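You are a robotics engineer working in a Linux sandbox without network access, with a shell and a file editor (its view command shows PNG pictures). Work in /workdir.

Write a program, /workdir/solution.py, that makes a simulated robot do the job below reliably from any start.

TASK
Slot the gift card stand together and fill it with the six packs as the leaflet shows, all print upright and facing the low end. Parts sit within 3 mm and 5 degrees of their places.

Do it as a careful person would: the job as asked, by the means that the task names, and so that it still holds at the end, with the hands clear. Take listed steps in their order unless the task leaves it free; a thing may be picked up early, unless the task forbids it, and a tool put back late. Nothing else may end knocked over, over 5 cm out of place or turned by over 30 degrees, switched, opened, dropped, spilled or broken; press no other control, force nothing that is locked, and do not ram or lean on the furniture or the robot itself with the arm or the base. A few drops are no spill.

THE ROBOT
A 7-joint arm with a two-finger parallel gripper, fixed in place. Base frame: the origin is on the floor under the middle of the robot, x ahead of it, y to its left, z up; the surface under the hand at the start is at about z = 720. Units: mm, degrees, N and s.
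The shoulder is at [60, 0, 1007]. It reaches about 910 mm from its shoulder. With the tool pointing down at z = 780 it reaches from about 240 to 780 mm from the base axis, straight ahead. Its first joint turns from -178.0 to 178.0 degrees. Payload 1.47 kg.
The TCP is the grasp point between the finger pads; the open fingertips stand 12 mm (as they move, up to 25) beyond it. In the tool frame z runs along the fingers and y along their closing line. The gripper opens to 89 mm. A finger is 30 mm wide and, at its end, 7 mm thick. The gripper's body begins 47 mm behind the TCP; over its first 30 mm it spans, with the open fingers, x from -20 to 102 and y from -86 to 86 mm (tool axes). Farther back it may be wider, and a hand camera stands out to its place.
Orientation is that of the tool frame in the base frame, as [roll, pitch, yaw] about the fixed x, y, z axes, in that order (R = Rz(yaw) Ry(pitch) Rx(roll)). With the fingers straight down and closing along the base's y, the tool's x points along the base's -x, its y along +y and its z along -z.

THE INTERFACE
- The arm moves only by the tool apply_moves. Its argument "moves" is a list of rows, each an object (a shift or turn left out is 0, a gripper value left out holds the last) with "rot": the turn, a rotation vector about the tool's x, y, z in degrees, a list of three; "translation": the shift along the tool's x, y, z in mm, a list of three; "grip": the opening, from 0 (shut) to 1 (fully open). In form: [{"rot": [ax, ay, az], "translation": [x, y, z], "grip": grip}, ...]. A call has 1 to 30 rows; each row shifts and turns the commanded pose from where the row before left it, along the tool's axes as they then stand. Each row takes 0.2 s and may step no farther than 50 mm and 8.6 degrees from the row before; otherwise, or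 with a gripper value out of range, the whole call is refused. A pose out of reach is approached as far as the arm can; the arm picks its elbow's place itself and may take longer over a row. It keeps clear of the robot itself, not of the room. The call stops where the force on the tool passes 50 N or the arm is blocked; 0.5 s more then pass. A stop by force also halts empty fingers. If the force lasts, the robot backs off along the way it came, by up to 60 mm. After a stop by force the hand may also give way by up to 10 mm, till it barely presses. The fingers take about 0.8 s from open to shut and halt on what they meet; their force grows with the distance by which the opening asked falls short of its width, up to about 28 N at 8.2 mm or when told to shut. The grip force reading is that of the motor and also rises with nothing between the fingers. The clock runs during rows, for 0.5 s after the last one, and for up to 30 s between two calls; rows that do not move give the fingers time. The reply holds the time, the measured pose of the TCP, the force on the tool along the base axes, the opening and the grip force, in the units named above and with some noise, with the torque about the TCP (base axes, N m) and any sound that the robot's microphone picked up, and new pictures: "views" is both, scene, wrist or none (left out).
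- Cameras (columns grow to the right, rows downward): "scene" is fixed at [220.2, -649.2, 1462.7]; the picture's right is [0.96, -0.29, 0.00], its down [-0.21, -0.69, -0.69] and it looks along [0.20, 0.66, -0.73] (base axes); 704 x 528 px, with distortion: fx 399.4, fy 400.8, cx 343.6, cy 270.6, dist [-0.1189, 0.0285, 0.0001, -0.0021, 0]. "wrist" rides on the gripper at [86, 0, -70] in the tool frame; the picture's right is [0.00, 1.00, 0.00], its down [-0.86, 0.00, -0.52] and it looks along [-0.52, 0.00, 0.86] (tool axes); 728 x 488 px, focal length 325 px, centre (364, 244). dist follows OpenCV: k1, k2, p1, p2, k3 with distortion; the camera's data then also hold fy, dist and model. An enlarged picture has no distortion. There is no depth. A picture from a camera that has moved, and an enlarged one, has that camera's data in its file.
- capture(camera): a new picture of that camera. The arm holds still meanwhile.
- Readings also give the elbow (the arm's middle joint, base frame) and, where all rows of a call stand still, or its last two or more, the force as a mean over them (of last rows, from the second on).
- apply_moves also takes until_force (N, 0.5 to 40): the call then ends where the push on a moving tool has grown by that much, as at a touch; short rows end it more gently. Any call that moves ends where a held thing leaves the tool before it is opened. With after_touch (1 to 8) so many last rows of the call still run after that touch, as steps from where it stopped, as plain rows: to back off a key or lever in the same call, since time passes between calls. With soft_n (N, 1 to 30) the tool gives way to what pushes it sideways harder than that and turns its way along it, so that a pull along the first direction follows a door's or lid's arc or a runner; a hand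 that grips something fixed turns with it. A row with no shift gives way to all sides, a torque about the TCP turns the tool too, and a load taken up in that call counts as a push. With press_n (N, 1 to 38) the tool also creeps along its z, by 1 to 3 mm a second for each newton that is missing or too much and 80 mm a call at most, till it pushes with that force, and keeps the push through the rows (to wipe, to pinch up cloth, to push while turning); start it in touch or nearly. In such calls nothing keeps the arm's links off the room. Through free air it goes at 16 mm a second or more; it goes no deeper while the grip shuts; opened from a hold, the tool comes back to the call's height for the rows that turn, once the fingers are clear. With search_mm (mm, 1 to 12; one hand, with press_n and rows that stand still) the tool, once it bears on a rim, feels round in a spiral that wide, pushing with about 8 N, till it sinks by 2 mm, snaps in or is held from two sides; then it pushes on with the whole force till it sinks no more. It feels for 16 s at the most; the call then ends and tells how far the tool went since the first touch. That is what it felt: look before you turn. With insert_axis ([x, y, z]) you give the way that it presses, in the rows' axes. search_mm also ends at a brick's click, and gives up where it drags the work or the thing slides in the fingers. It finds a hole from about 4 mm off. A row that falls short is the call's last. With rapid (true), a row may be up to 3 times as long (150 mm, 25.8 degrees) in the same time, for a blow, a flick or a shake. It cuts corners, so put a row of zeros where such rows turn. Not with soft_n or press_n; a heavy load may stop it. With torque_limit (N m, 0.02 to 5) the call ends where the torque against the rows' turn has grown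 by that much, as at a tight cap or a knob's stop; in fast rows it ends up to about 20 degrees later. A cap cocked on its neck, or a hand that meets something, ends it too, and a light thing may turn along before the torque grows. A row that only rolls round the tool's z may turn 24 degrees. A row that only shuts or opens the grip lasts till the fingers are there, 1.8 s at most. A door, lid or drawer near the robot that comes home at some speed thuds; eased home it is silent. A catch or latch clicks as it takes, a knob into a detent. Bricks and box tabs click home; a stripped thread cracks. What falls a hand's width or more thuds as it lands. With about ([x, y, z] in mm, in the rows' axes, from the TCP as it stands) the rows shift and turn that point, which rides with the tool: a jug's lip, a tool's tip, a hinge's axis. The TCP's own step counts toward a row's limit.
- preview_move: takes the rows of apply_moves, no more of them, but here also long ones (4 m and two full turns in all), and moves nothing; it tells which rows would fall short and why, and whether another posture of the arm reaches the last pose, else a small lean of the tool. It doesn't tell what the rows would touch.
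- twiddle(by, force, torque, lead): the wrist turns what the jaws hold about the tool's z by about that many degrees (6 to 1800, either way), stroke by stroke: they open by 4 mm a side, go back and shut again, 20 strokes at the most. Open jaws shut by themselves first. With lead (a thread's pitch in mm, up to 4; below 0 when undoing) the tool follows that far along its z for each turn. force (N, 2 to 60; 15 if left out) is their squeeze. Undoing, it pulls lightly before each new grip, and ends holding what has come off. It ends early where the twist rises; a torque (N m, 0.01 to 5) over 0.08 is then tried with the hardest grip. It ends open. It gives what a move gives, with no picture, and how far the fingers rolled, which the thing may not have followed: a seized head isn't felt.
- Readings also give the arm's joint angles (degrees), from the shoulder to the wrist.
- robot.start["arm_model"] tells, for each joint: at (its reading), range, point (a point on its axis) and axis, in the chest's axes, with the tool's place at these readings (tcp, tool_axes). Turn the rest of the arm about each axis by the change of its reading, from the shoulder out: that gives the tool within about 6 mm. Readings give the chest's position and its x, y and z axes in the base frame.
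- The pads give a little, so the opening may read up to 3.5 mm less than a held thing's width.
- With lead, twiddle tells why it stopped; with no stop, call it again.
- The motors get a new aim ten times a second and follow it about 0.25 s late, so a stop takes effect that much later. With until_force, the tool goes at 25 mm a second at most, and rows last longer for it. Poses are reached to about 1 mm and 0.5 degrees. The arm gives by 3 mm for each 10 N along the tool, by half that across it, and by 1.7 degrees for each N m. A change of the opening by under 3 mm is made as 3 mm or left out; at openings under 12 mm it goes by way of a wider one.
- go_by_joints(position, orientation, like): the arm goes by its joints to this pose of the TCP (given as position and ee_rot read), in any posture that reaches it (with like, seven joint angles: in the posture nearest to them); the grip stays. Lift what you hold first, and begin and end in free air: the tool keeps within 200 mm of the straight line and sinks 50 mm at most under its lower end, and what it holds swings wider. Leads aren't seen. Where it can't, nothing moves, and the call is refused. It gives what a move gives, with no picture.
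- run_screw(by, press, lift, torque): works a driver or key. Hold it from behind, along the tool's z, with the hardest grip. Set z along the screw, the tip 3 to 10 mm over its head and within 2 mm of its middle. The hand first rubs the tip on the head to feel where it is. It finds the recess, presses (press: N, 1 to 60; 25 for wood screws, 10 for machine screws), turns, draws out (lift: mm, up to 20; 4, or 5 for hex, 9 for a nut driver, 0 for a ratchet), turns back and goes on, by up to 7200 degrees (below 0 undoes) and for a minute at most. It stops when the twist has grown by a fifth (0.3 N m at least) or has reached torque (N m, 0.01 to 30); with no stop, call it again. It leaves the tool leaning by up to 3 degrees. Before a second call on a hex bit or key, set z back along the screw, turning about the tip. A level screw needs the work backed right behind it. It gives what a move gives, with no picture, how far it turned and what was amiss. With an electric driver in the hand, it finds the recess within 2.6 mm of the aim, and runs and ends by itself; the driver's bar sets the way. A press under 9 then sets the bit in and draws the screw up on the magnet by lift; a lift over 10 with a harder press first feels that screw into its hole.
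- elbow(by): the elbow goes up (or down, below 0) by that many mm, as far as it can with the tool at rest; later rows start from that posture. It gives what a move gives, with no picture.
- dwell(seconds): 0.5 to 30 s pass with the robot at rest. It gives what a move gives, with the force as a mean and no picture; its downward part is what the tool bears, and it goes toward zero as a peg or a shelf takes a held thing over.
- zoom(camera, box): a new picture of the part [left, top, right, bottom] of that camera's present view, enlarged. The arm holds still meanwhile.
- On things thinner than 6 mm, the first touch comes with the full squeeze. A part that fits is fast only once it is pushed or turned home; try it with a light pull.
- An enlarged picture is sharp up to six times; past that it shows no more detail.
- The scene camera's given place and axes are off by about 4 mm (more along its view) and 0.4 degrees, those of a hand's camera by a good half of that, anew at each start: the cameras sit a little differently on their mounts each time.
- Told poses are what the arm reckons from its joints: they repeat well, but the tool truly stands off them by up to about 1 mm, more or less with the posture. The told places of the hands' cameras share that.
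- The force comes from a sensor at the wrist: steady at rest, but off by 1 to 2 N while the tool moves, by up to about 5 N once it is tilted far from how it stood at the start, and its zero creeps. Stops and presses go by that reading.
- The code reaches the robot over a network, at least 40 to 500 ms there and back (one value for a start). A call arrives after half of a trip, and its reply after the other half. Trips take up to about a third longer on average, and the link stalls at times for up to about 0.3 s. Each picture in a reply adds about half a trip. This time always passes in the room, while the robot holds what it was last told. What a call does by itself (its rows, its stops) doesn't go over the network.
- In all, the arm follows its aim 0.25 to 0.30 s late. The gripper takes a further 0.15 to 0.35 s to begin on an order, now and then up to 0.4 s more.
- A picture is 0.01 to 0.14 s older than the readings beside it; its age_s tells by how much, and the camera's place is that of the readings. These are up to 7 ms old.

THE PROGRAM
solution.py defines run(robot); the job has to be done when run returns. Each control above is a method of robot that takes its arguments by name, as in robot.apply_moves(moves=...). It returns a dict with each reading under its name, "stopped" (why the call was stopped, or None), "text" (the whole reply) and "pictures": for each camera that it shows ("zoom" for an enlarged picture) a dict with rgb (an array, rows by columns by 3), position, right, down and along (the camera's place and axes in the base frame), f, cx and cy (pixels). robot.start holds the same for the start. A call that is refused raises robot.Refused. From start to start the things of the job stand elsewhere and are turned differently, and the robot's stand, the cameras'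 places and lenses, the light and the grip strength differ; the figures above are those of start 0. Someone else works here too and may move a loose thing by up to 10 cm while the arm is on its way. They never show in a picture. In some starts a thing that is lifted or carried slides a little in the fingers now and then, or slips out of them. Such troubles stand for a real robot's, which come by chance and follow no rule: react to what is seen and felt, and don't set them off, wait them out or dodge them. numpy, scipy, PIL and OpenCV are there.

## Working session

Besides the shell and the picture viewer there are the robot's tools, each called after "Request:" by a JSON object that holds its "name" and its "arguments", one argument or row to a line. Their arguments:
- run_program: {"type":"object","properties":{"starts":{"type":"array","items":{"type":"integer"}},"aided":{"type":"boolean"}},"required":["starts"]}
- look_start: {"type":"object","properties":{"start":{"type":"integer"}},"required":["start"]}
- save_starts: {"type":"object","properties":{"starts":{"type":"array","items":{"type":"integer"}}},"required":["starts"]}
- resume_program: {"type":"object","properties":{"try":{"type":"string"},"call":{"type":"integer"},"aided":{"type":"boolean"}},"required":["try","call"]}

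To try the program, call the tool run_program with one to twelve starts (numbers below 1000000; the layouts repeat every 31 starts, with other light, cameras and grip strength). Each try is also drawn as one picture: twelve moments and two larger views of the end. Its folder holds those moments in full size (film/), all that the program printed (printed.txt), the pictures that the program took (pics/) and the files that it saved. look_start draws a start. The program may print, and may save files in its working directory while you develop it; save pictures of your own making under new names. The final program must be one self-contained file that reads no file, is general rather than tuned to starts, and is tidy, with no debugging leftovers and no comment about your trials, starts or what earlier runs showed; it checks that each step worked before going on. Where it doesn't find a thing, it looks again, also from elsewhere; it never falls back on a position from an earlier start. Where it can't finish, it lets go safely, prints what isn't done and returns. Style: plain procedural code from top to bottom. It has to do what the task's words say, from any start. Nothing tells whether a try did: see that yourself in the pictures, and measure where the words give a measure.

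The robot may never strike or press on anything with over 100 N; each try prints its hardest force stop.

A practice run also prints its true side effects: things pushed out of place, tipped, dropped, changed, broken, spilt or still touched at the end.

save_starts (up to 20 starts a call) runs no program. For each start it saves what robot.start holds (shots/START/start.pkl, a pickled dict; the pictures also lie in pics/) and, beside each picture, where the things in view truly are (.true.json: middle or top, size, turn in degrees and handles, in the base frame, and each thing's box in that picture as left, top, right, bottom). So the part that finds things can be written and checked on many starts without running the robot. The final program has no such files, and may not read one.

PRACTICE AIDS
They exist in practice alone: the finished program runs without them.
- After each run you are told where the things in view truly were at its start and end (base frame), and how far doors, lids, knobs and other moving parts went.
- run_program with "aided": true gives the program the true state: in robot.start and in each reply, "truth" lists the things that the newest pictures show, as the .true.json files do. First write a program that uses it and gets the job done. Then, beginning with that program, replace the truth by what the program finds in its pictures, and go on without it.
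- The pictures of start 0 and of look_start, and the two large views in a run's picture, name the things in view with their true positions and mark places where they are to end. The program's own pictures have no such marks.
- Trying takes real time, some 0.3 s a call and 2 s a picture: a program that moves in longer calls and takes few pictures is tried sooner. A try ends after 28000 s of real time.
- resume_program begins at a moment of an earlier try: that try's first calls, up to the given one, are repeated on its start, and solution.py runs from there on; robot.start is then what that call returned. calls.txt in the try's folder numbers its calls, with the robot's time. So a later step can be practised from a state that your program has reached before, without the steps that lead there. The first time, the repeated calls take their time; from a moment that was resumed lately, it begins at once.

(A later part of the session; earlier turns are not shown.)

```bash
cd /workdir; wc -l src/*.py; cat src/a_geom.py src/b_parts.py src/c_arm.py
```

```text
   97 src/a_geom.py
   94 src/b_parts.py
  245 src/c_arm.py
  208 src/d_vision.py
  147 src/e_colour.py
  156 src/f_survey.py
  167 src/g_track.py
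  166 src/h_plan.py
  205 src/i_move.py
   79 src/j_run.py
   49 src/x_collect.py
   47 src/z_trace.py
 1660 total
"""Slots the gift card stand together and fills it with the six packs.

Every thing is a set of boxes with a pose. The wrist camera finds the poses by
fitting the boxes' edges to its pictures, and every move is checked against them.
Lengths are in mm and angles in degrees.
"""
from itertools import product
from types import SimpleNamespace

import cv2
import numpy as np
from numpy.linalg import inv, norm
from scipy.optimize import least_squares
from scipy.spatial.transform import Rotation

TABLE = 720
state = SimpleNamespace()
world = {}


# ---------------------------------------------------------------- poses

def frame(at=(0, 0, 0), turn=(0, 0, 0)):
    pose = np.eye(4)
    pose[:3, :3] = cv2.Rodrigues(np.radians(np.array(turn, float)))[0]
    pose[:3, 3] = at
    return pose


def frames(changes):
    poses = np.tile(np.eye(4), (len(changes), 1, 1))
    poses[:, :3, :3] = Rotation.from_rotvec(changes[:, 3:], degrees=True).as_matrix()
    poses[:, :3, 3] = changes[:, :3]
    return poses


def shift(x, y, z):
    return frame((x, y, z))


def rot_x(angle):
    return frame(turn=(angle, 0, 0))


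def rot_y(angle):
    return frame(turn=(0, angle, 0))


def rot_z(angle):
    return frame(turn=(0, 0, angle))


def backed(pose, distance):
    return pose @ shift(0, 0, -distance)


def raised(pose, height):
    return shift(0, 0, height) @ pose


def apply(pose, points):
    return np.asarray(points, float) @ pose[:3, :3].T + pose[:3, 3]


def turn_of(pose):
    return Rotation.from_matrix(pose[..., :3, :3]).as_rotvec(degrees=True)


def cos(angle):
    return np.cos(np.radians(angle))


def sin(angle):
    return np.sin(np.radians(angle))


def heading(vector):
    return np.degrees(np.arctan2(vector[1], vector[0]))


def wrap(angle):
    return (angle + 180) % 360 - 180


def between(start, end, step=10.0, turn=4.0):
    """Poses on the straight way from start to end, without start."""
    change = inv(start) @ end
    spin = turn_of(change)
    count = int(max(1, np.ceil(norm(change[:3, 3]) / step), np.ceil(norm(spin) / turn)))
    return [start @ frame(change[:3, 3] * k / count, spin * k / count) for k in range(1, count + 1)]


def box(x, y, z):
    """A box from its three ranges; a single number stands for plus and minus that much."""
    return np.array([sorted(r) if np.ndim(r) else (-r, r) for r in (x, y, z)], float).T


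# ---------------------------------------------------------------- the things

RACK = {"left side": 130, "right side": 176, "front": 222, "front divider": 268, "back divider": 314, "header": 360}
PANELS = ("left side", "right side", "header", "back divider", "front divider", "front")
PACKS = ("purple", "teal", "orange", "green", "red", "blue")
PLACES = {"left side": shift(-74, 0, -8) @ rot_z(90), "right side": shift(74, 0, -8) @ rot_z(90),
          "header": shift(0, 39, 56), "back divider": shift(0, 13, 28), "front divider": shift(0, -13, 0),
          "front": shift(0, -39, 0), "purple": shift(-40, 26, 98.5), "teal": shift(40, 26, 98.5),
          "orange": shift(-40, 0, 70.5), "green": shift(40, 0, 70.5), "red": shift(-40, -26, 42.5),
          "blue": shift(40, -26, 42.5)}
TINTS = {"red": (0.9, -0.14), "orange": (0.45, -0.78), "green": (-0.45, -0.48), "teal": (-0.63, -0.04),
         "blue": (-0.3, 0.37), "purple": (0.26, 0.39), "side": (-0.25, -0.08), "header": (0.32, 0.1),
         "front": (0.17, -0.75), "divider": (0.06, -0.17), "cork": (0.27, -0.42), "grey": (0, 0)}


def thing(kind, boxes, edges, pose=None):
    return SimpleNamespace(kind=kind, boxes=np.array(boxes), edges=np.array(edges, float), pose=pose,
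                           pivot=np.zeros(3), in_hand=None, taken_from=None, tried=[], nudges=0,
                           placed=False, label_seen=False)


def box_edges(corners, bottom=True):
    """The edges of a box as pairs of points."""
    edges = []
    for axis, first, second in product(range(3), range(2), range(2)):
        ends = corners.copy()
        ends[:, (axis + 1) % 3] = corners[first, (axis + 1) % 3]
        ends[:, (axis + 2) % 3] = corners[second, (axis + 2) % 3]
        if bottom or ends[1, 2] > corners[0, 2]:
            edges.append(ends)
    return edges


def block(kind, corners, pose=None):
    return thing(kind, [corners], box_edges(corners), pose)


def panel(kind, columns):
    """A 4 mm panel made of columns (left, right, bottom, top); x runs along it and z up from its foot."""
    points = [(x, top) for left, right, _, top in columns for x in (left, right)]
    points += [(x, bottom) for left, right, bottom, _ in columns[::-1] for x in (right, left)]
    points = np.array([a for a, b in zip(points, points[1:] + points[:1]) if a != b])
    before, after = points - np.roll(points, 1, 0), np.roll(points, -1, 0) - points
    chamfer = (norm(before, axis=1) == 2) & (norm(after, axis=1) == 2)
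    outline = points[((before * after).sum(1) == 0) & ~chamfer]
    edges = []
    for (x, z), (next_x, next_z) in zip(outline, np.roll(outline, -1, 0)):
        edges += [[(x, y, z), (next_x, y, next_z)] for y in (-2, 2)] + [[(x, -2, z), (x, 2, z)]]
    return thing(kind, [box(column[:2], 2, column[2:]) for column in columns], edges)


def side_panel():
    cuts, depths = (-13, -4.5, -2.5, 2.5, 4.5, 13), (0, 2, 16, 2, 0)
    return panel("side", [(x + cuts[k], x + cuts[k + 1], 0, top - depths[k])
                          for x, top in ((-39, 36), (-13, 64), (13, 92), (39, 120)) for k in range(5)])


def cross_panel(kind, height, slot):
    cuts, depths = (-90, -78.5, -76.5, -71.5, -69.5, 69.5, 71.5, 76.5, 78.5, 90), (0, 2, slot, 2)
    return panel(kind, [(cuts[k], cuts[k + 1], depths[k % 4], height) for k in range(9)])


def stand_base():
    boxes = [box(95, 64, (-16, 0)), box(68, (-10.3, 15.7), (0, 28)), box(68, (15.7, 47), (0, 56))]
    boxes += [box(9, (y - 9, y + 9), (z, z + 12)) for y, z in ((-26, 0), (0, 28), (26, 56))]
    edges = [edge for corners in boxes for edge in box_edges(corners, bottom=False)]
    for x in (-74, 74):
        edges += box_edges(box((x - 3.4, x + 3.4), 53.5, (0, 0.01)), bottom=False)
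    return thing("base", boxes, [edge for edge in edges if norm(edge[1] - edge[0]) > 1])


def kit_board():
    """The board with the holders of panels and packs; its origin is the middle of its top."""
    holders = [box((u + side * 2.5, u + side * 7.5), (-75, -5), (0, 12)) for u in RACK.values() for side in (-1, 1)]
    holders += [box((u - 15, u + 15), (v - 2.5, v + 2.5), (0, 8))
                for u in (-335, -246) for v in (-54, -28, 15, 41, 84, 110)]
    boxes = [box(370, 150, (-9, 0))] + holders
    return thing("board", boxes, [edge for corners in boxes for edge in box_edges(corners, bottom=False)
                                  if norm(edge[1] - edge[0]) > 20])


def leaflet():
    """The sheet that leans on its easel; the origin is the middle of its lower edge on the table."""
    lines = [[(-200, 0, z), (200, 0, z)] for z in (7, 94, 181, 268)]
    lines += [[(x, 0, 94), (x, 0, 268)] for x in (-200, -100, 0, 100, 200)]
    boxes = [box(210, (0.58 * z, 0.58 * z + 60), (z - 26, z)) for z in range(26, 261, 26)]
    return thing("leaflet", boxes, apply(rot_x(-30), box_edges(box(210, (0, 4), (0, 299))) + lines))


def corners_of(item):
    """The corners of the box round the thing, in its own frame."""
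    return np.array(list(product(*zip(item.boxes[:, 0].min(0), item.boxes[:, 1].max(0)))))


# ---------------------------------------------------------------- arm and hand

CAMERA = np.array([[0, -0.855, -0.518, 86], [1, 0, 0, 0], [0, -0.518, 0.855, -70], [0, 0, 0, 1]])
JOINT_LOW = np.array([-165, -100, -170, 36, -165, 15])
JOINT_HIGH = np.array([165, 105, 170, 160, 165, 165])


def tip_length(opening):
    """How far the fingertips stand beyond the TCP."""
    return np.sqrt(55 ** 2 - (opening / 2 - 9) ** 2) - 30


def hand_boxes(opening):
    tip, gap = tip_length(opening), opening / 2
    elbow = np.interp(opening, (0, 25, 58, 89), (53, 64, 78, 87))
    boxes = []
    for side in (-1, 1):
        boxes += [box(16, (side * gap, side * (gap + 7)), (tip - 41, tip)),
                  box(8, (side * (gap + 7), side * (gap + 15)), (tip - 41, tip - 8)),
                  box(14, (side * (gap + 5), side * (gap + 24)), (tip - 62, tip - 36)),
                  box(8, (side * (gap + 20), side * elbow), (-95, tip - 52))]
    return np.array(boxes + [
        box(24, 52, (-75, -47)), box(37, 52, (-150, -75)), box((-58, -32), 28, (-122, -82)),
        box((73, 112), 15, (-102, -64)), box((36, 80), 8, (-132, -85)), box(40, (-56, 40), (-292, -150))])


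def forward(joints):
    """Tool poses, joint points and joint axes for rows of joint angles."""
    model = state.arm
    joints = np.atleast_2d(joints)
    pose = np.tile(state.chest, (len(joints), 1, 1))
    points, axes = [], []
    for k in range(7):
        axis, point = np.array(model["axis"][k]), np.array(model["point"][k])
        axis = axis / norm(axis)
        points.append(pose[:, :3, :3] @ point + pose[:, :3, 3])
        axes.append(pose[:, :3, :3] @ axis)
        angle = np.radians(joints[:, k] - model["at"][k])[:, None, None]
        cross = np.cross(np.eye(3), axis)
        step = np.tile(np.eye(4), (len(joints), 1, 1))
        step[:, :3, :3] += np.sin(angle) * cross + (1 - np.cos(angle)) * (cross @ cross)
        step[:, :3, 3] = point - step[:, :3, :3] @ point
        pose = pose @ step
    tool = shift(*model["tcp"])
    tool[:3, :3] = np.array(model["tool_axes"]).T
    return pose @ tool, np.stack(points, 1), np.stack(axes, 1)


def inverse(poses):
    """Elbow-up joint angles that come nearest to each pose, and whether they reach it."""
    poses = np.reshape(poses, (-1, 4, 4))
    wrist = poses[:, :3, 3] - 247 * poses[:, :3, 2] - state.shoulder
    joints = np.tile([0.0, 0, 0, 90, 0, 90, 0], (len(poses), 1))
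    joints[:, 0] = heading(wrist.T)
    start = forward(joints)[0]
    local = np.einsum("nji,njk->nik", start[:, :3, :3], poses[:, :3, :3])
    joints[:, 6] = heading((local[:, 0, 0] + local[:, 1, 1], local[:, 1, 0] - local[:, 0, 1]))
    for _ in range(30):
        now, points, axes = forward(joints)
        spin = Rotation.from_matrix(poses[:, :3, :3] @ now[:, :3, :3].transpose(0, 2, 1)).as_rotvec()
        error = np.hstack([poses[:, :3, 3] - now[:, :3, 3], 400 * spin])
        if abs(error).max() < 0.05:
            break
        slope = np.concatenate([np.cross(axes, now[:, None, :3, 3] - points), 400 * axes], 2)
        slope[:, 2] = 0
        for _ in range(2):
            pull = np.linalg.solve(slope.transpose(0, 2, 1) @ slope + 100 * np.eye(6), error[..., None])
            change = np.degrees(slope @ pull)[..., 0]
            at_limit = np.where(change[:, :6] < 0, joints[:, :6] <= JOINT_LOW, joints[:, :6] >= JOINT_HIGH)
            slope[:, :6][at_limit] = 0
        joints += change / np.maximum(1, abs(change).max(1, keepdims=True) / 20)
        joints[:, :6] = np.clip(joints[:, :6], JOINT_LOW, JOINT_HIGH)
    joints[:, 6] = wrap(joints[:, 6])
    return joints, (abs(error).max(1) < 0.5) & (abs(joints[:, 6]) < roll_limit(joints))


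def roll_limit(joints):
    """How far the hand can roll: a bent arm adds to the last joint's range by swinging its elbow."""
    return np.interp(joints[..., 3], (45, 95), (168, 187))


def solids(pose, boxes):
    """Boxes placed in the room: centres, axes and half sizes."""
    return (apply(pose, boxes.mean(1)), np.broadcast_to(pose[:3, :3], (len(boxes), 3, 3)),
            (boxes[:, 1] - boxes[:, 0]) / 2)


def joined(groups):
    return tuple(np.concatenate(part) for part in zip(*groups))


def obstacles(without=()):
    return joined([solids(thing.pose, thing.boxes) for name, thing in world.items()
                   if name not in without and thing is not state.held and thing.pose is not None])


def gap_between(first, second):
    """A lower bound on the distance between two sets of solids, below zero where they overlap."""
    (centre_a, axes_a, half_a), (centre_b, axes_b, half_b) = first, second
    apart = centre_b[None] - centre_a[:, None]
    near = norm(np.maximum(abs(np.einsum("abi,bij->abj", apart, axes_b)) - half_b, 0), axis=2)
    a, b = np.nonzero(near - norm(half_a, axis=1)[:, None] < 40)
    if not len(a):
        return 40.0
    dir_a, dir_b = axes_a[a].transpose(0, 2, 1), axes_b[b].transpose(0, 2, 1)
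    crossed = np.cross(dir_a[:, :, None], dir_b[:, None]).reshape(-1, 9, 3)
    length = norm(crossed, axis=2, keepdims=True)
    lines = np.concatenate([dir_a, dir_b, np.where(length > 0.01, crossed / (length + 1e-9), dir_a[:, :1])], 1)
    reach = abs(lines @ axes_a[a]) @ half_a[a][..., None] + abs(lines @ axes_b[b]) @ half_b[b][..., None]
    return min(40.0, (abs(lines @ apart[a, b][..., None]) - reach).max(1).min())


def arm_solids(joints):
    """The wrist and the forearm at each row of joint angles."""
    _, points, axes = forward(joints)
    groups = []
    for point, axis in zip(points, axes):
        pose = shift(*point[5])
        pose[:3, :3] = np.c_[np.cross(axis[5], axis[4]), axis[5], axis[4]]
        groups.append(solids(pose, box(60, 85, (-330, 55))[None]))
    return groups


def clearance(poses, opening, others):
    """The least room for hand and arm at these tool poses: none out of reach, and little at the end of the roll."""
    joints, reached = inverse(poses)
    if not reached.all() or abs(wrap(np.diff(joints, axis=0))).max(initial=0) > 60:
        return -np.inf
    return min(room_along(poses, joints, opening, others), 0.9 if abs(joints[:, 6]).max() > 170 else np.inf)


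def room_along(poses, joints, opening, others, load=None):
    hand = hand_boxes(opening)
    groups = [solids(pose, hand) for pose in poses] + arm_solids(joints)
    if load:
        groups += [solids(pose @ load.in_hand, load.boxes) for pose in poses]
    return gap_between(joined(groups), others)


# ---------------------------------------------------------------- moving

def note(reading, aim=None):
    """Takes in a reading. The measured pose scatters round the commanded one, so the aim follows it only in part."""
    state.reading = reading
    state.tool = shift(*reading["position"])
    state.tool[:3, :3] = Rotation.from_euler("xyz", reading["ee_rot"], degrees=True).as_matrix()
    miss = np.eye(4) if aim is None or reading["stopped"] else inv(state.tool) @ aim
    kept = 0.65 if norm(miss[:3, 3]) < 2.5 and norm(turn_of(miss)) < 1 else 0
    state.aim = state.tool @ frame(kept * miss[:3, 3], kept * turn_of(miss))
    if state.held:
        state.held.pose = state.tool @ state.held.in_hand


def slipped():
    return state.held is not None and state.reading["grip_width"] < state.opening - 3.6


def follow(poses, **options):
    """Takes the tool through the poses, one row each. False where it was stopped or fell short."""
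    poses = [state.aim] + list(poses) + list(poses[-1:])
    changes = [inv(a) @ b for a, b in zip(poses, poses[1:])]
    rows = [{"translation": change[:3, 3].tolist(), "rot": turn_of(change).tolist()} for change in changes]
    for first in range(0, len(rows), 30):
        note(state.robot.apply_moves(moves=rows[first:first + 30], **options), poses[:first + 31][-1])
        if state.reading["stopped"]:
            return False
    miss = inv(state.tool) @ poses[-1]
    return norm(miss[:3, 3]) < 6 and norm(turn_of(miss)) < 3


def slide(goal, step=10.0, **options):
    return follow(between(state.aim, goal, step), **options)


def set_opening(opening):
    note(state.robot.apply_moves(moves=[{"grip": opening / 89}, {}]), state.aim)
    state.opening = opening


def swing_to(goal):
    """Goes by the joints into the plain elbow-up posture at a goal high above the table. False where it cannot."""
    slide(raised(state.tool, max(0, 1120 - state.tool[2, 3])), 30)
    angles = Rotation.from_matrix(goal[:3, :3]).as_euler("xyz", degrees=True)
    try:
        note(state.robot.go_by_joints(position=goal[:3, 3].tolist(), orientation=angles.tolist(),
                                      like=inverse(goal)[0][0].tolist()))
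    except state.robot.Refused:
        return False
    return True


def unwind():
    """Brings the first and third joints back where the arm has wound them up against each other."""
    away = (state.tool[:3, 3] - state.shoulder) * (1, 1, 0)
    for distance, height in ((0, 1150), (150, 1220), (250, 1220), (80, 1300), (250, 1320)):
        goal = shift(*away / norm(away) * distance) @ raised(state.tool, max(0, height - state.tool[2, 3]))
        if inverse(goal)[1][0] and swing_to(goal):
            break
    trace("  UNWIND", distance, height, state.reading["joint angles"])


def route(goal):
    """Tool poses that lead up, over all things and down to the goal, or None."""
    others, ends = obstacles(), (state.tool, goal)
    heights = np.arange(0, 640, 30) + min(pose[2, 3] for pose in ends)
    (up, _), (down, reached) = (inverse([raised(pose, max(0, height - pose[2, 3])) for height in heights]) for pose in ends)
    if not reached[0]:
        return None
    roll = state.reading["joint angles"][6]
    up[:, 6] = roll + wrap(up[:, 6] - roll)
    nearer = up[0, 6] + wrap(down[0, 6] - up[0, 6])
    roll = nearer if abs(nearer) < roll_limit(down[0]) - 3 else down[0, 6]
    down[:, 6] = roll + wrap(down[:, 6] - roll)
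    room = min(room_along([pose], leg[:1], state.opening, others, state.held) for pose, leg in zip(ends, (up, down)))
    for needed, level in product((min(20, room - 1.5), min(6, room - 3, room / 2)), range(len(heights))):
        corners = [*up[:level + 1], *down[level::-1]]
        joints = np.vstack([np.linspace(a, b, int(np.ceil(abs(b - a).max() / 2)) + 1)[1:]
                            for a, b in zip(corners, corners[1:])] + [down[:1]])
        poses = forward(joints)[0]
        if room_along(poses, joints, state.opening, others, state.held) >= needed:
            return list(poses)
    return None


def travel(goal):
    """Moves clear of all things to the goal. False where there is no way or the arm was stopped."""
    for _ in range(3):
        if not slipped() and abs(state.reading["joint angles"][2]) > 110:
            unwind()
        poses = None if slipped() else route(goal)
        if poses is None:
            trace("  NO ROUTE")
            return False
        rows = [state.aim]
        for pose in poses[:-1] + [goal]:
            change = inv(rows[-1]) @ pose
            if pose is goal or norm(change[:3, 3]) > 18 or norm(turn_of(change)) > 5:
                rows += between(rows[-1], pose, 45, 8.4)
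        arrived = follow(rows[1:])
        if state.reading["stopped"] or arrived and abs(state.reading["joint angles"][0]) < 160:
            break
    sag = forward(inverse(goal)[0])[1][0, 3, 2] - state.reading["elbow"][2]
    if arrived and sag > 25:
        note(state.robot.elbow(by=float(sag)))
    return arrived
```

```bash
cd /workdir; cat src/h_plan.py src/i_move.py
```

```text
# ---------------------------------------------------------------- choosing holds

def grasp(x, z, tilt, width, camera_turn=0, axes=np.eye(4), roll=0, spare=16):
    """A hold with the fingertips at x, z of the given axes that leans towards +x by tilt.

    A hand that comes rolled sideways reaches farther, and the thing lines up with the fingers as they close.
    """
    tip = axes @ shift(x, 0, z) @ rot_y(180 + tilt) @ rot_z(camera_turn)
    rolled = tip @ shift(0, 0, -width / 2 * abs(sin(roll))) @ rot_x(roll)
    return SimpleNamespace(pose=backed(tip, tip_length(width)), taking=backed(rolled, tip_length(width)),
                           width=width, opening=min(89, width + spare))


def final_holds(name):
    """Holds that leave room for the hand in the stand, best first."""
    item = world[name]
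    top = item.boxes[:, 1, 2].max()
    if item.kind == "pack":
        return [grasp(16 * cos(tilt) - 7, top - 24, tilt, 58, 180, rot_z(-90)) for tilt in (20, 28, 12, 36, 45, 4)]
    if item.kind == "side":
        return [grasp(30, 78, tilt, 4) for tilt in (0, -10, -20)]
    if item.kind == "header":
        return [grasp(x, top - 36, tilt, 4, 180, rot_z(turn))
                for x, tilt in ((38, 15), (38, 25), (30, 11), (0, 18), (-10, 21)) for turn in (0, 180)]
    return [grasp(78.5 + 16 * cos(tilt), top - 4 - 16 * sin(tilt), tilt, 4, 0, rot_z(turn))
            for turn in (0, 180) for tilt in (62, 55, 48, 40, 30)]


def other_holds(width, spare, depths, rolls):
    """Holds from all round a pack, across its thickness and across its width or its length."""
    axes, half = (rot_z(-90), 42.5) if width == 58 else (rot_y(90) @ rot_z(-90), 29)
    holds = []
    for tilt, camera_turn in product(range(-165, 181, 15), (180, 0)):
        x, z = np.clip([1.5 * sin(tilt), 1.5 * cos(tilt)], -1, 1)
        holds.append(grasp(12 * x, 19 * z, tilt, 18, camera_turn, spare=spare))
        shares = (0, 0.5, -0.5, 0.75, -0.75)[:1 + 2 * len(depths)]
        for share, depth, roll in product(shares, depths, rolls) if abs(z) < 0.5 else product([0], depths, [0]):
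            across = np.sign(x) * (16 * abs(cos(tilt)) + 9 - depth) * (abs(x) > 0.5)
            if depth - width * abs(sin(roll)) > 3.5:
                holds.append(grasp(across, (half - 23.5) * z + share * half, tilt, width, camera_turn, axes, roll, spare))
    return holds


def entry(name):
    """How far above its place a part is clear of what it goes into."""
    return {"side": 14, "header": 64, "divider": 64, "front": 36, "pack": 44}[world[name].kind]


def waiting_pose(name, goal):
    """Where a part waits before it goes in: above its place and towards the low end."""
    away = -16 * world["base"].pose[:3, 1] * (world[name].kind not in ("side", "header"))
    return shift(*away) @ raised(goal, entry(name) + 14)


def room_to_hold(tool, hold, others):
    """The room that the hand has to come to this pose, close and lift, or to do the same backwards."""
    if tool[2, 2] > -cos(66):
        return -np.inf
    room = min(gap_between(solids(tool, hand_boxes(opening)), others) for opening in (hold.width, hold.opening))
    poses = [backed(tool, 55), backed(tool, 25), tool, raised(tool, 35)]
    return min(room, clearance(poses, hold.opening, others)) if room > 0.8 else room


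def room_to_fit(name, goal, hold, others):
    tool = goal @ hold.pose
    return clearance([waiting_pose(name, tool), raised(tool, entry(name)), tool, backed(tool, 45)], hold.width + 10, others)


def is_new(name, tool):
    """Whether this tool pose has not yet been tried in vain on the part."""
    return all(norm((tool - tried)[:3, 3]) > 3 or norm(turn_of(inv(tried) @ tool)) > 3 for tried in world[name].tried)


def plan_fit(name, pose, others, at_stand, margins=(3, 0.8)):
    """The hold and the goal that take the part from this pose straight into its place, or None."""
    place = world["base"].pose @ PLACES[name]
    goals = [place, place @ rot_z(180)] if world[name].kind in ("divider", "front") else [place]
    for margin, hold, goal in product(margins, final_holds(name), goals):
        if (is_new(name, pose @ hold.taking) and room_to_hold(pose @ hold.taking, hold, others) > margin
                and room_to_fit(name, goal, hold, at_stand) > 0.8):
            return hold, goal
    return None


def resting_poses(name, shunned):
    """Poses in which a pack can stand or lie on the board, away from the shunned points, the handiest first."""
    others, standing = obstacles([name]), obstacles([name, "board"])
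    ranked, spots = [], []
    for u, v in product(range(-340, 341, 20), range(-120, 121, 20)):
        pose = world["board"].pose @ shift(u, v, 0)
        if abs(u) > 170 and gap_between(solids(pose, box(36, 36, (2, 90))[None]), others) > 0.5:
            room = gap_between(solids(pose, box(70, 70, (2, 90))[None]), standing)
            room -= sum(max(0, 180 - norm(pose[:2, 3] - point[:2])) for point in shunned)
            ranked.append((abs(norm(pose[:2, 3] - state.shoulder[:2]) - 470) - 4 * room, pose))
    for _, pose in sorted(ranked, key=lambda entry: entry[0]):
        if all(norm((pose - spot)[:3, 3]) > 60 for spot in spots):
            spots.append(pose)
    rests = [shift(0, 0, 42.5), shift(0, 0, 9) @ rot_z(180) @ rot_x(-90), shift(0, 0, 9) @ rot_x(90)]
    yaws = sorted(range(-150, 181, 30), key=abs)
    poses = [spot @ rot_z(yaw) @ rest for rest, spot, yaw in product(rests, spots[:8], yaws)]
    return [pose for pose in poses if gap_between(solids(raised(pose, 5), world[name].boxes), others) > 4.5]


def usable_holds(name, pose, others, tight=True):
    """The holds that can take a pack at this pose, roomy and upright ones first; tight ones if there are no others."""
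    families = [(58, 16, [16], [0]), (58, 9, [16, 12, 8], [0, 7, -7, 12, -12]), (85, 4, [16, 12, 8], [0, 7, -7])]
    for family in families if tight else families[:1]:
        rooms = [(room_to_hold(pose @ hold.taking, hold, others), hold) for hold in other_holds(*family)]
        rooms.sort(key=lambda entry: 4 * (pose @ entry[1].pose)[2, 2] - min(entry[0], 3))
        holds = [hold for room, hold in rooms if room > 0.8 and is_new(name, pose @ hold.taking)]
        if holds:
            return holds[:60]
    return []


def built(without):
    """The obstacles as they will be once the stand is built, with some extra room round its panels."""
    walls = [solids(place_of(panel), world[panel].boxes + [[-5], [5]]) for panel in PANELS]
    return joined(walls + [obstacles(PANELS + tuple(without))])


def plan_aside(name, shunned=(), anywhere=False):
    """The hold and the resting pose that begin the shortest chain of moves which takes a pack into its place.

    Where there is no such chain, it gives None or, if told so, any move into the open.
    """
    others, later, at_stand = obstacles([name]), built([name]), obstacles(PANELS + (name,))
    rests, unused = resting_poses(name, shunned), other_holds(58, 16, [16], [0])
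    carried = [(hold, None) for hold in usable_holds(name, world[name].pose, others)]
    any_move = None

    def suits(hold, rest):
        return room_to_hold(rest @ hold.pose, hold, others) > 1 and is_new(name, rest @ hold.pose)

    for _ in range(3):
        reached, left = [], []
        for rest in rests:
            move = next((first or (hold, rest) for hold, first in carried if suits(hold, rest)), None)
            if move and plan_fit(name, rest, later, at_stand, [3]):
                return move
            any_move = any_move or move
            (reached if move else left).append((rest, move))
        others, rests = later, [rest for rest, _ in left]
        firsts = [next((move for rest, move in reached if suits(hold, rest)), None) for hold in unused]
        carried = [(hold, first) for hold, first in zip(unused, firsts) if first]
        unused = [hold for hold, first in zip(unused, firsts) if not first]
    return any_move if anywhere else None


def in_the_way(name):
    """The loose packs that keep the hand from the part or from its place, the likeliest first."""
    item = world[name]
    loose = [other for other in PACKS if other != name and not world[other].placed and world[other].pose is not None]
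    loose.sort(key=lambda other: min(norm((world[other].pose - pose)[:3, 3]) for pose in (item.pose, place_of(name))))

    def ways_without(names):
        others = obstacles([name] + names)
        if item.kind != "pack":
            return bool(plan_fit(name, item.pose, others, others))
        fitting = [hold for hold in final_holds(name) if room_to_fit(name, place_of(name), hold, others) > 0.8]
        taking = usable_holds(name, item.pose, others, False)
        return len(fitting) + len(taking) + bool(taking or usable_holds(name, item.pose, others))

    ways = ways_without([])
    singly = [other for other in loose[:3] if ways_without([other]) > ways]
    return singly or (loose[:3] if ways_without(loose) > ways else [])
# ---------------------------------------------------------------- taking and placing

def take_hold(item, width):
    """Closes on the thing; from then on it moves with the tool. False where the fingers found something else."""
    set_opening(max(0, width - 7))
    state.opening = width
    trace("  gripped", state.reading["grip_width"], state.reading["gripper_force"])
    if not width - 3.6 < state.reading["grip_width"] < width + 2.5:
        return False
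    in_hand = inv(state.tool) @ item.pose
    closing = in_hand[1, :3] * (abs(in_hand[1, :3]) == abs(in_hand[1, :3]).max())
    square = np.cross(in_hand[:3, :3] @ closing / norm(closing), (0, 1, 0))
    pads = np.array([0, 0, tip_length(width) - 12])
    item.in_hand = shift(*pads) @ frame(turn=np.degrees(square)) @ shift(*-pads) @ in_hand
    item.in_hand[1, 3] -= apply(item.in_hand, corners_of(item).mean(0))[1]
    item.pivot = apply(inv(item.in_hand), pads)
    item.pose = state.tool @ item.in_hand
    item.placed = False
    state.held = item
    return True


def let_go():
    """Opens a little and draws the fingers out."""
    if state.held:
        state.held.pivot = np.zeros(3)
    state.held = None
    set_opening(min(89, state.opening + 10))
    trace("  released", forces())
    slide(backed(state.tool, 45), 5)


def take(name, hold):
    """Comes to the part and grips it. False where it was not there or is turned otherwise than planned."""
    item = world[name]
    set_opening(hold.opening + 18 * (item.placed and item.kind == "side"))
    if not travel(backed(item.pose @ hold.taking, 55)):
        item.tried.append(item.pose @ hold.taking)
        return False
    before = item.pose
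    views = [picture()]
    ranges = (5, 5, 3, 3, 3, 4) if item.kind == "pack" else (1.5, 2.5, 0, 2, 0, 1)
    clarity = locate(item, views, ranges, (0.7, 0.7, 0.3, 0.3, 0.1, 0.3))
    trace("  standoff", clarity, moved(before, item.pose))
    if clarity < 0.5:
        item.pose = before
        slide(backed(state.tool, 40))
        refind(name)
        return False
    if item.kind == "pack":
        read_print(name, views)
    if norm(turn_of(inv(before) @ item.pose)) > 45:
        return False
    goal = (place_of(name) if item.placed and item.kind == "side" else item.pose) @ hold.taking
    slide(backed(goal, 40))
    if not slide(goal, 3, until_force=5) or not take_hold(item, hold.width):
        trace("  PICK FAILED", err(goal), forces())
        item.tried.append(goal)
        let_go()
        refind(name)
        return False
    item.taken_from = item.pose
    return True


def set_down(goal):
    """Stands the held thing at the goal and lets go. Where it lands on a holder's rim, it tries a little to the side."""
    item = state.held
    if slipped():
        return False
    item.tried.append(goal @ inv(item.in_hand))
    if not travel(raised(goal, 30) @ inv(item.in_hand)) or not check_hold():
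        return False
    for side in (0, 1, -1, 2, -2):
        slide(raised(goal @ shift(0, side, 0), 22) @ inv(item.in_hand), 5, until_force=4)
        slide(raised(goal @ shift(0, side, 0), -1) @ inv(item.in_hand), 1.7, until_force=4)
        trace("  set down", err(goal @ inv(item.in_hand)), forces())
        if slipped():
            return False
        if item.pose[2, 3] < goal[2, 3] + 9:
            break
    let_go()
    item.pose = goal
    return True


def come_over_stand(name, local):
    """Brings the held part to its waiting pose, after a look from above the stand's top."""
    item, base = state.held, world["base"]
    for _ in range(3):
        waiting = waiting_pose(name, base.pose @ local)
        top = max(apply(part.pose, corners_of(part))[:, 2].max() for part in world.values() if part.placed or part is base)
        rise = top + 12 - apply(waiting, corners_of(item))[:, 2].min()
        if not any(travel(raised(waiting, max(0, height)) @ inv(item.in_hand)) for height in (rise, rise / 2, 0)):
            return False
        view, before = check_hold(), base.pose
        if not view or not (check_base([view]) or refind_base()):
            return False
        if norm(base.pose[:3, 3] - before[:3, 3]) < 8:
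            return travel(waiting_pose(name, base.pose @ local) @ inv(item.in_hand))
    return False


def notch_offset(local):
    """How far the side panels' notches for a cross panel stand off their places, in the base's frame."""
    notch = (local[1, 3], 0, local[2, 3] + 48)
    return np.mean([apply(inv(world["base"].pose) @ world[side].pose, notch) - apply(PLACES[side], notch)
                    for side in PANELS[:2]], 0)[:2]


def slots_meet(poses):
    """Lowers the header step by step. False at the first load, before that can push a side panel over."""
    loads = []
    for pose in poses:
        slide(pose)
        loads.append(np.array([state.reading["contact_force"][2], state.tool[:3, 1] @ state.reading["ft_torque"] / 0.07]))
        if norm(loads[-1] - loads[0]) > 1.6:
            trace("  RIM", len(loads), loads[-1] - loads[0])
            return False
    return True


def sink(name, goal):
    """Lowers the held part from above its place, and feels for the way in where it lands on a rim."""
    item, axes = state.held, world["base"].pose[:3, :3]
    ahead = -1.2 if item.kind == "divider" else 0

    def tool_at(height, x=0, y=0):
        return shift(*axes @ (x, y, height)) @ goal @ inv(item.in_hand)

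    def height():
        return item.pose[2, 3] - goal[2, 3]

    slide(tool_at(entry(name) + 12, 0, ahead), 5, until_force=6)
    slide(tool_at(entry(name) + 2, 0, ahead), 5, until_force=6)
    trace("  hover", err(tool_at(entry(name) + 2, 0, ahead)), forces())
    for x in {"side": [0], "pack": [0], "header": [0, 2.5, -2.5]}.get(item.kind, [0, 3, -3, 6, -6, 9]):
        if x:
            slide(raised(state.aim, 5), 2.5)
            slide(tool_at(height(), x, ahead), 2.5, until_force=6)
        if item.kind == "header" and not (slide(tool_at(45, x), 2.3, until_force=6)
                                          and slots_meet([tool_at(h, x) for h in np.arange(45, 34, -1.5)])):
            continue
        if not ahead or slide(tool_at(22, x, ahead), 2.2, until_force=6):
            low = tool_at(min(17, height()), x)
            follow(between(state.aim, low, 2.3) + between(low, tool_at(0.3, x), 2.3), until_force=6)
        trace("  down", x, err(tool_at(0)), forces())
        if item.kind == "side" and height() > 3 and not slipped():
            note(state.robot.apply_moves(moves=[{}] * 3, press_n=8, search_mm=4, insert_axis=(-state.tool[2, :3]).tolist()))
            trace("  searched", err(tool_at(0)), forces())
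        if slipped() or height() < entry(name) / 2 - 9:
            return


def insert(name, goal):
    """Lowers the held part into its place and lets go."""
    item, base = state.held, world["base"]
    local = inv(base.pose) @ goal
    if not come_over_stand(name, local):
        return False
    for offset in ((0, 0), (0, 0), (1.5, -1.2), (-1.5, 1.2)):
        view = check_hold()
        if not view or not check_base([view]):
            return False
        if item.kind == "header" and not all(measure(side, [view]) > 0.3 and in_place(side) for side in PANELS[:2]):
            return False
        aim = np.add(offset, (0, 0) if item.kind == "side" else (0, 1) if item.kind == "pack" else notch_offset(local))
        sink(name, base.pose @ shift(*aim, 0) @ local)
        if not check_hold():
            return False
        above = (apply(item.pose, corners_of(item)) - apply(base.pose @ local, corners_of(item)))[:, 2].max()
        trace("  above", above)
        if above < {"side": 4, "front": 9, "pack": 12}.get(item.kind, 22):
            let_go()
            item.placed = True
            return True
        slide(raised(state.aim, entry(name) + 14 - item.pose[2, 3] + (base.pose @ local)[2, 3]), 3)
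    return False


def carry(name, hold, put):
    """Takes the part to where put leaves it. Failing that, it puts it back, or looks for it where it has slipped out."""
    item = world[name]
    height = entry(name) + 12 if item.placed else 35
    if not take(name, hold):
        return False
    slide(raised(state.tool, height), 5)
    if put():
        return True
    if not set_down(item.taken_from):
        trace("  LOST", name, forces())
        let_go()
    refind(name)
    return False


def nudge(name, hold):
    """Shifts a part that sits off centre in the stand; the header takes leaning side panels along."""
    item, way = world[name], misplacement(name)
    item.nudges += 1
    trace("NUDGE", name, way)
    if take(name, hold):
        slide(shift(*way[:2], 0.5) @ state.tool, 0.7, until_force=6)
        let_go()
        item.placed = True
```

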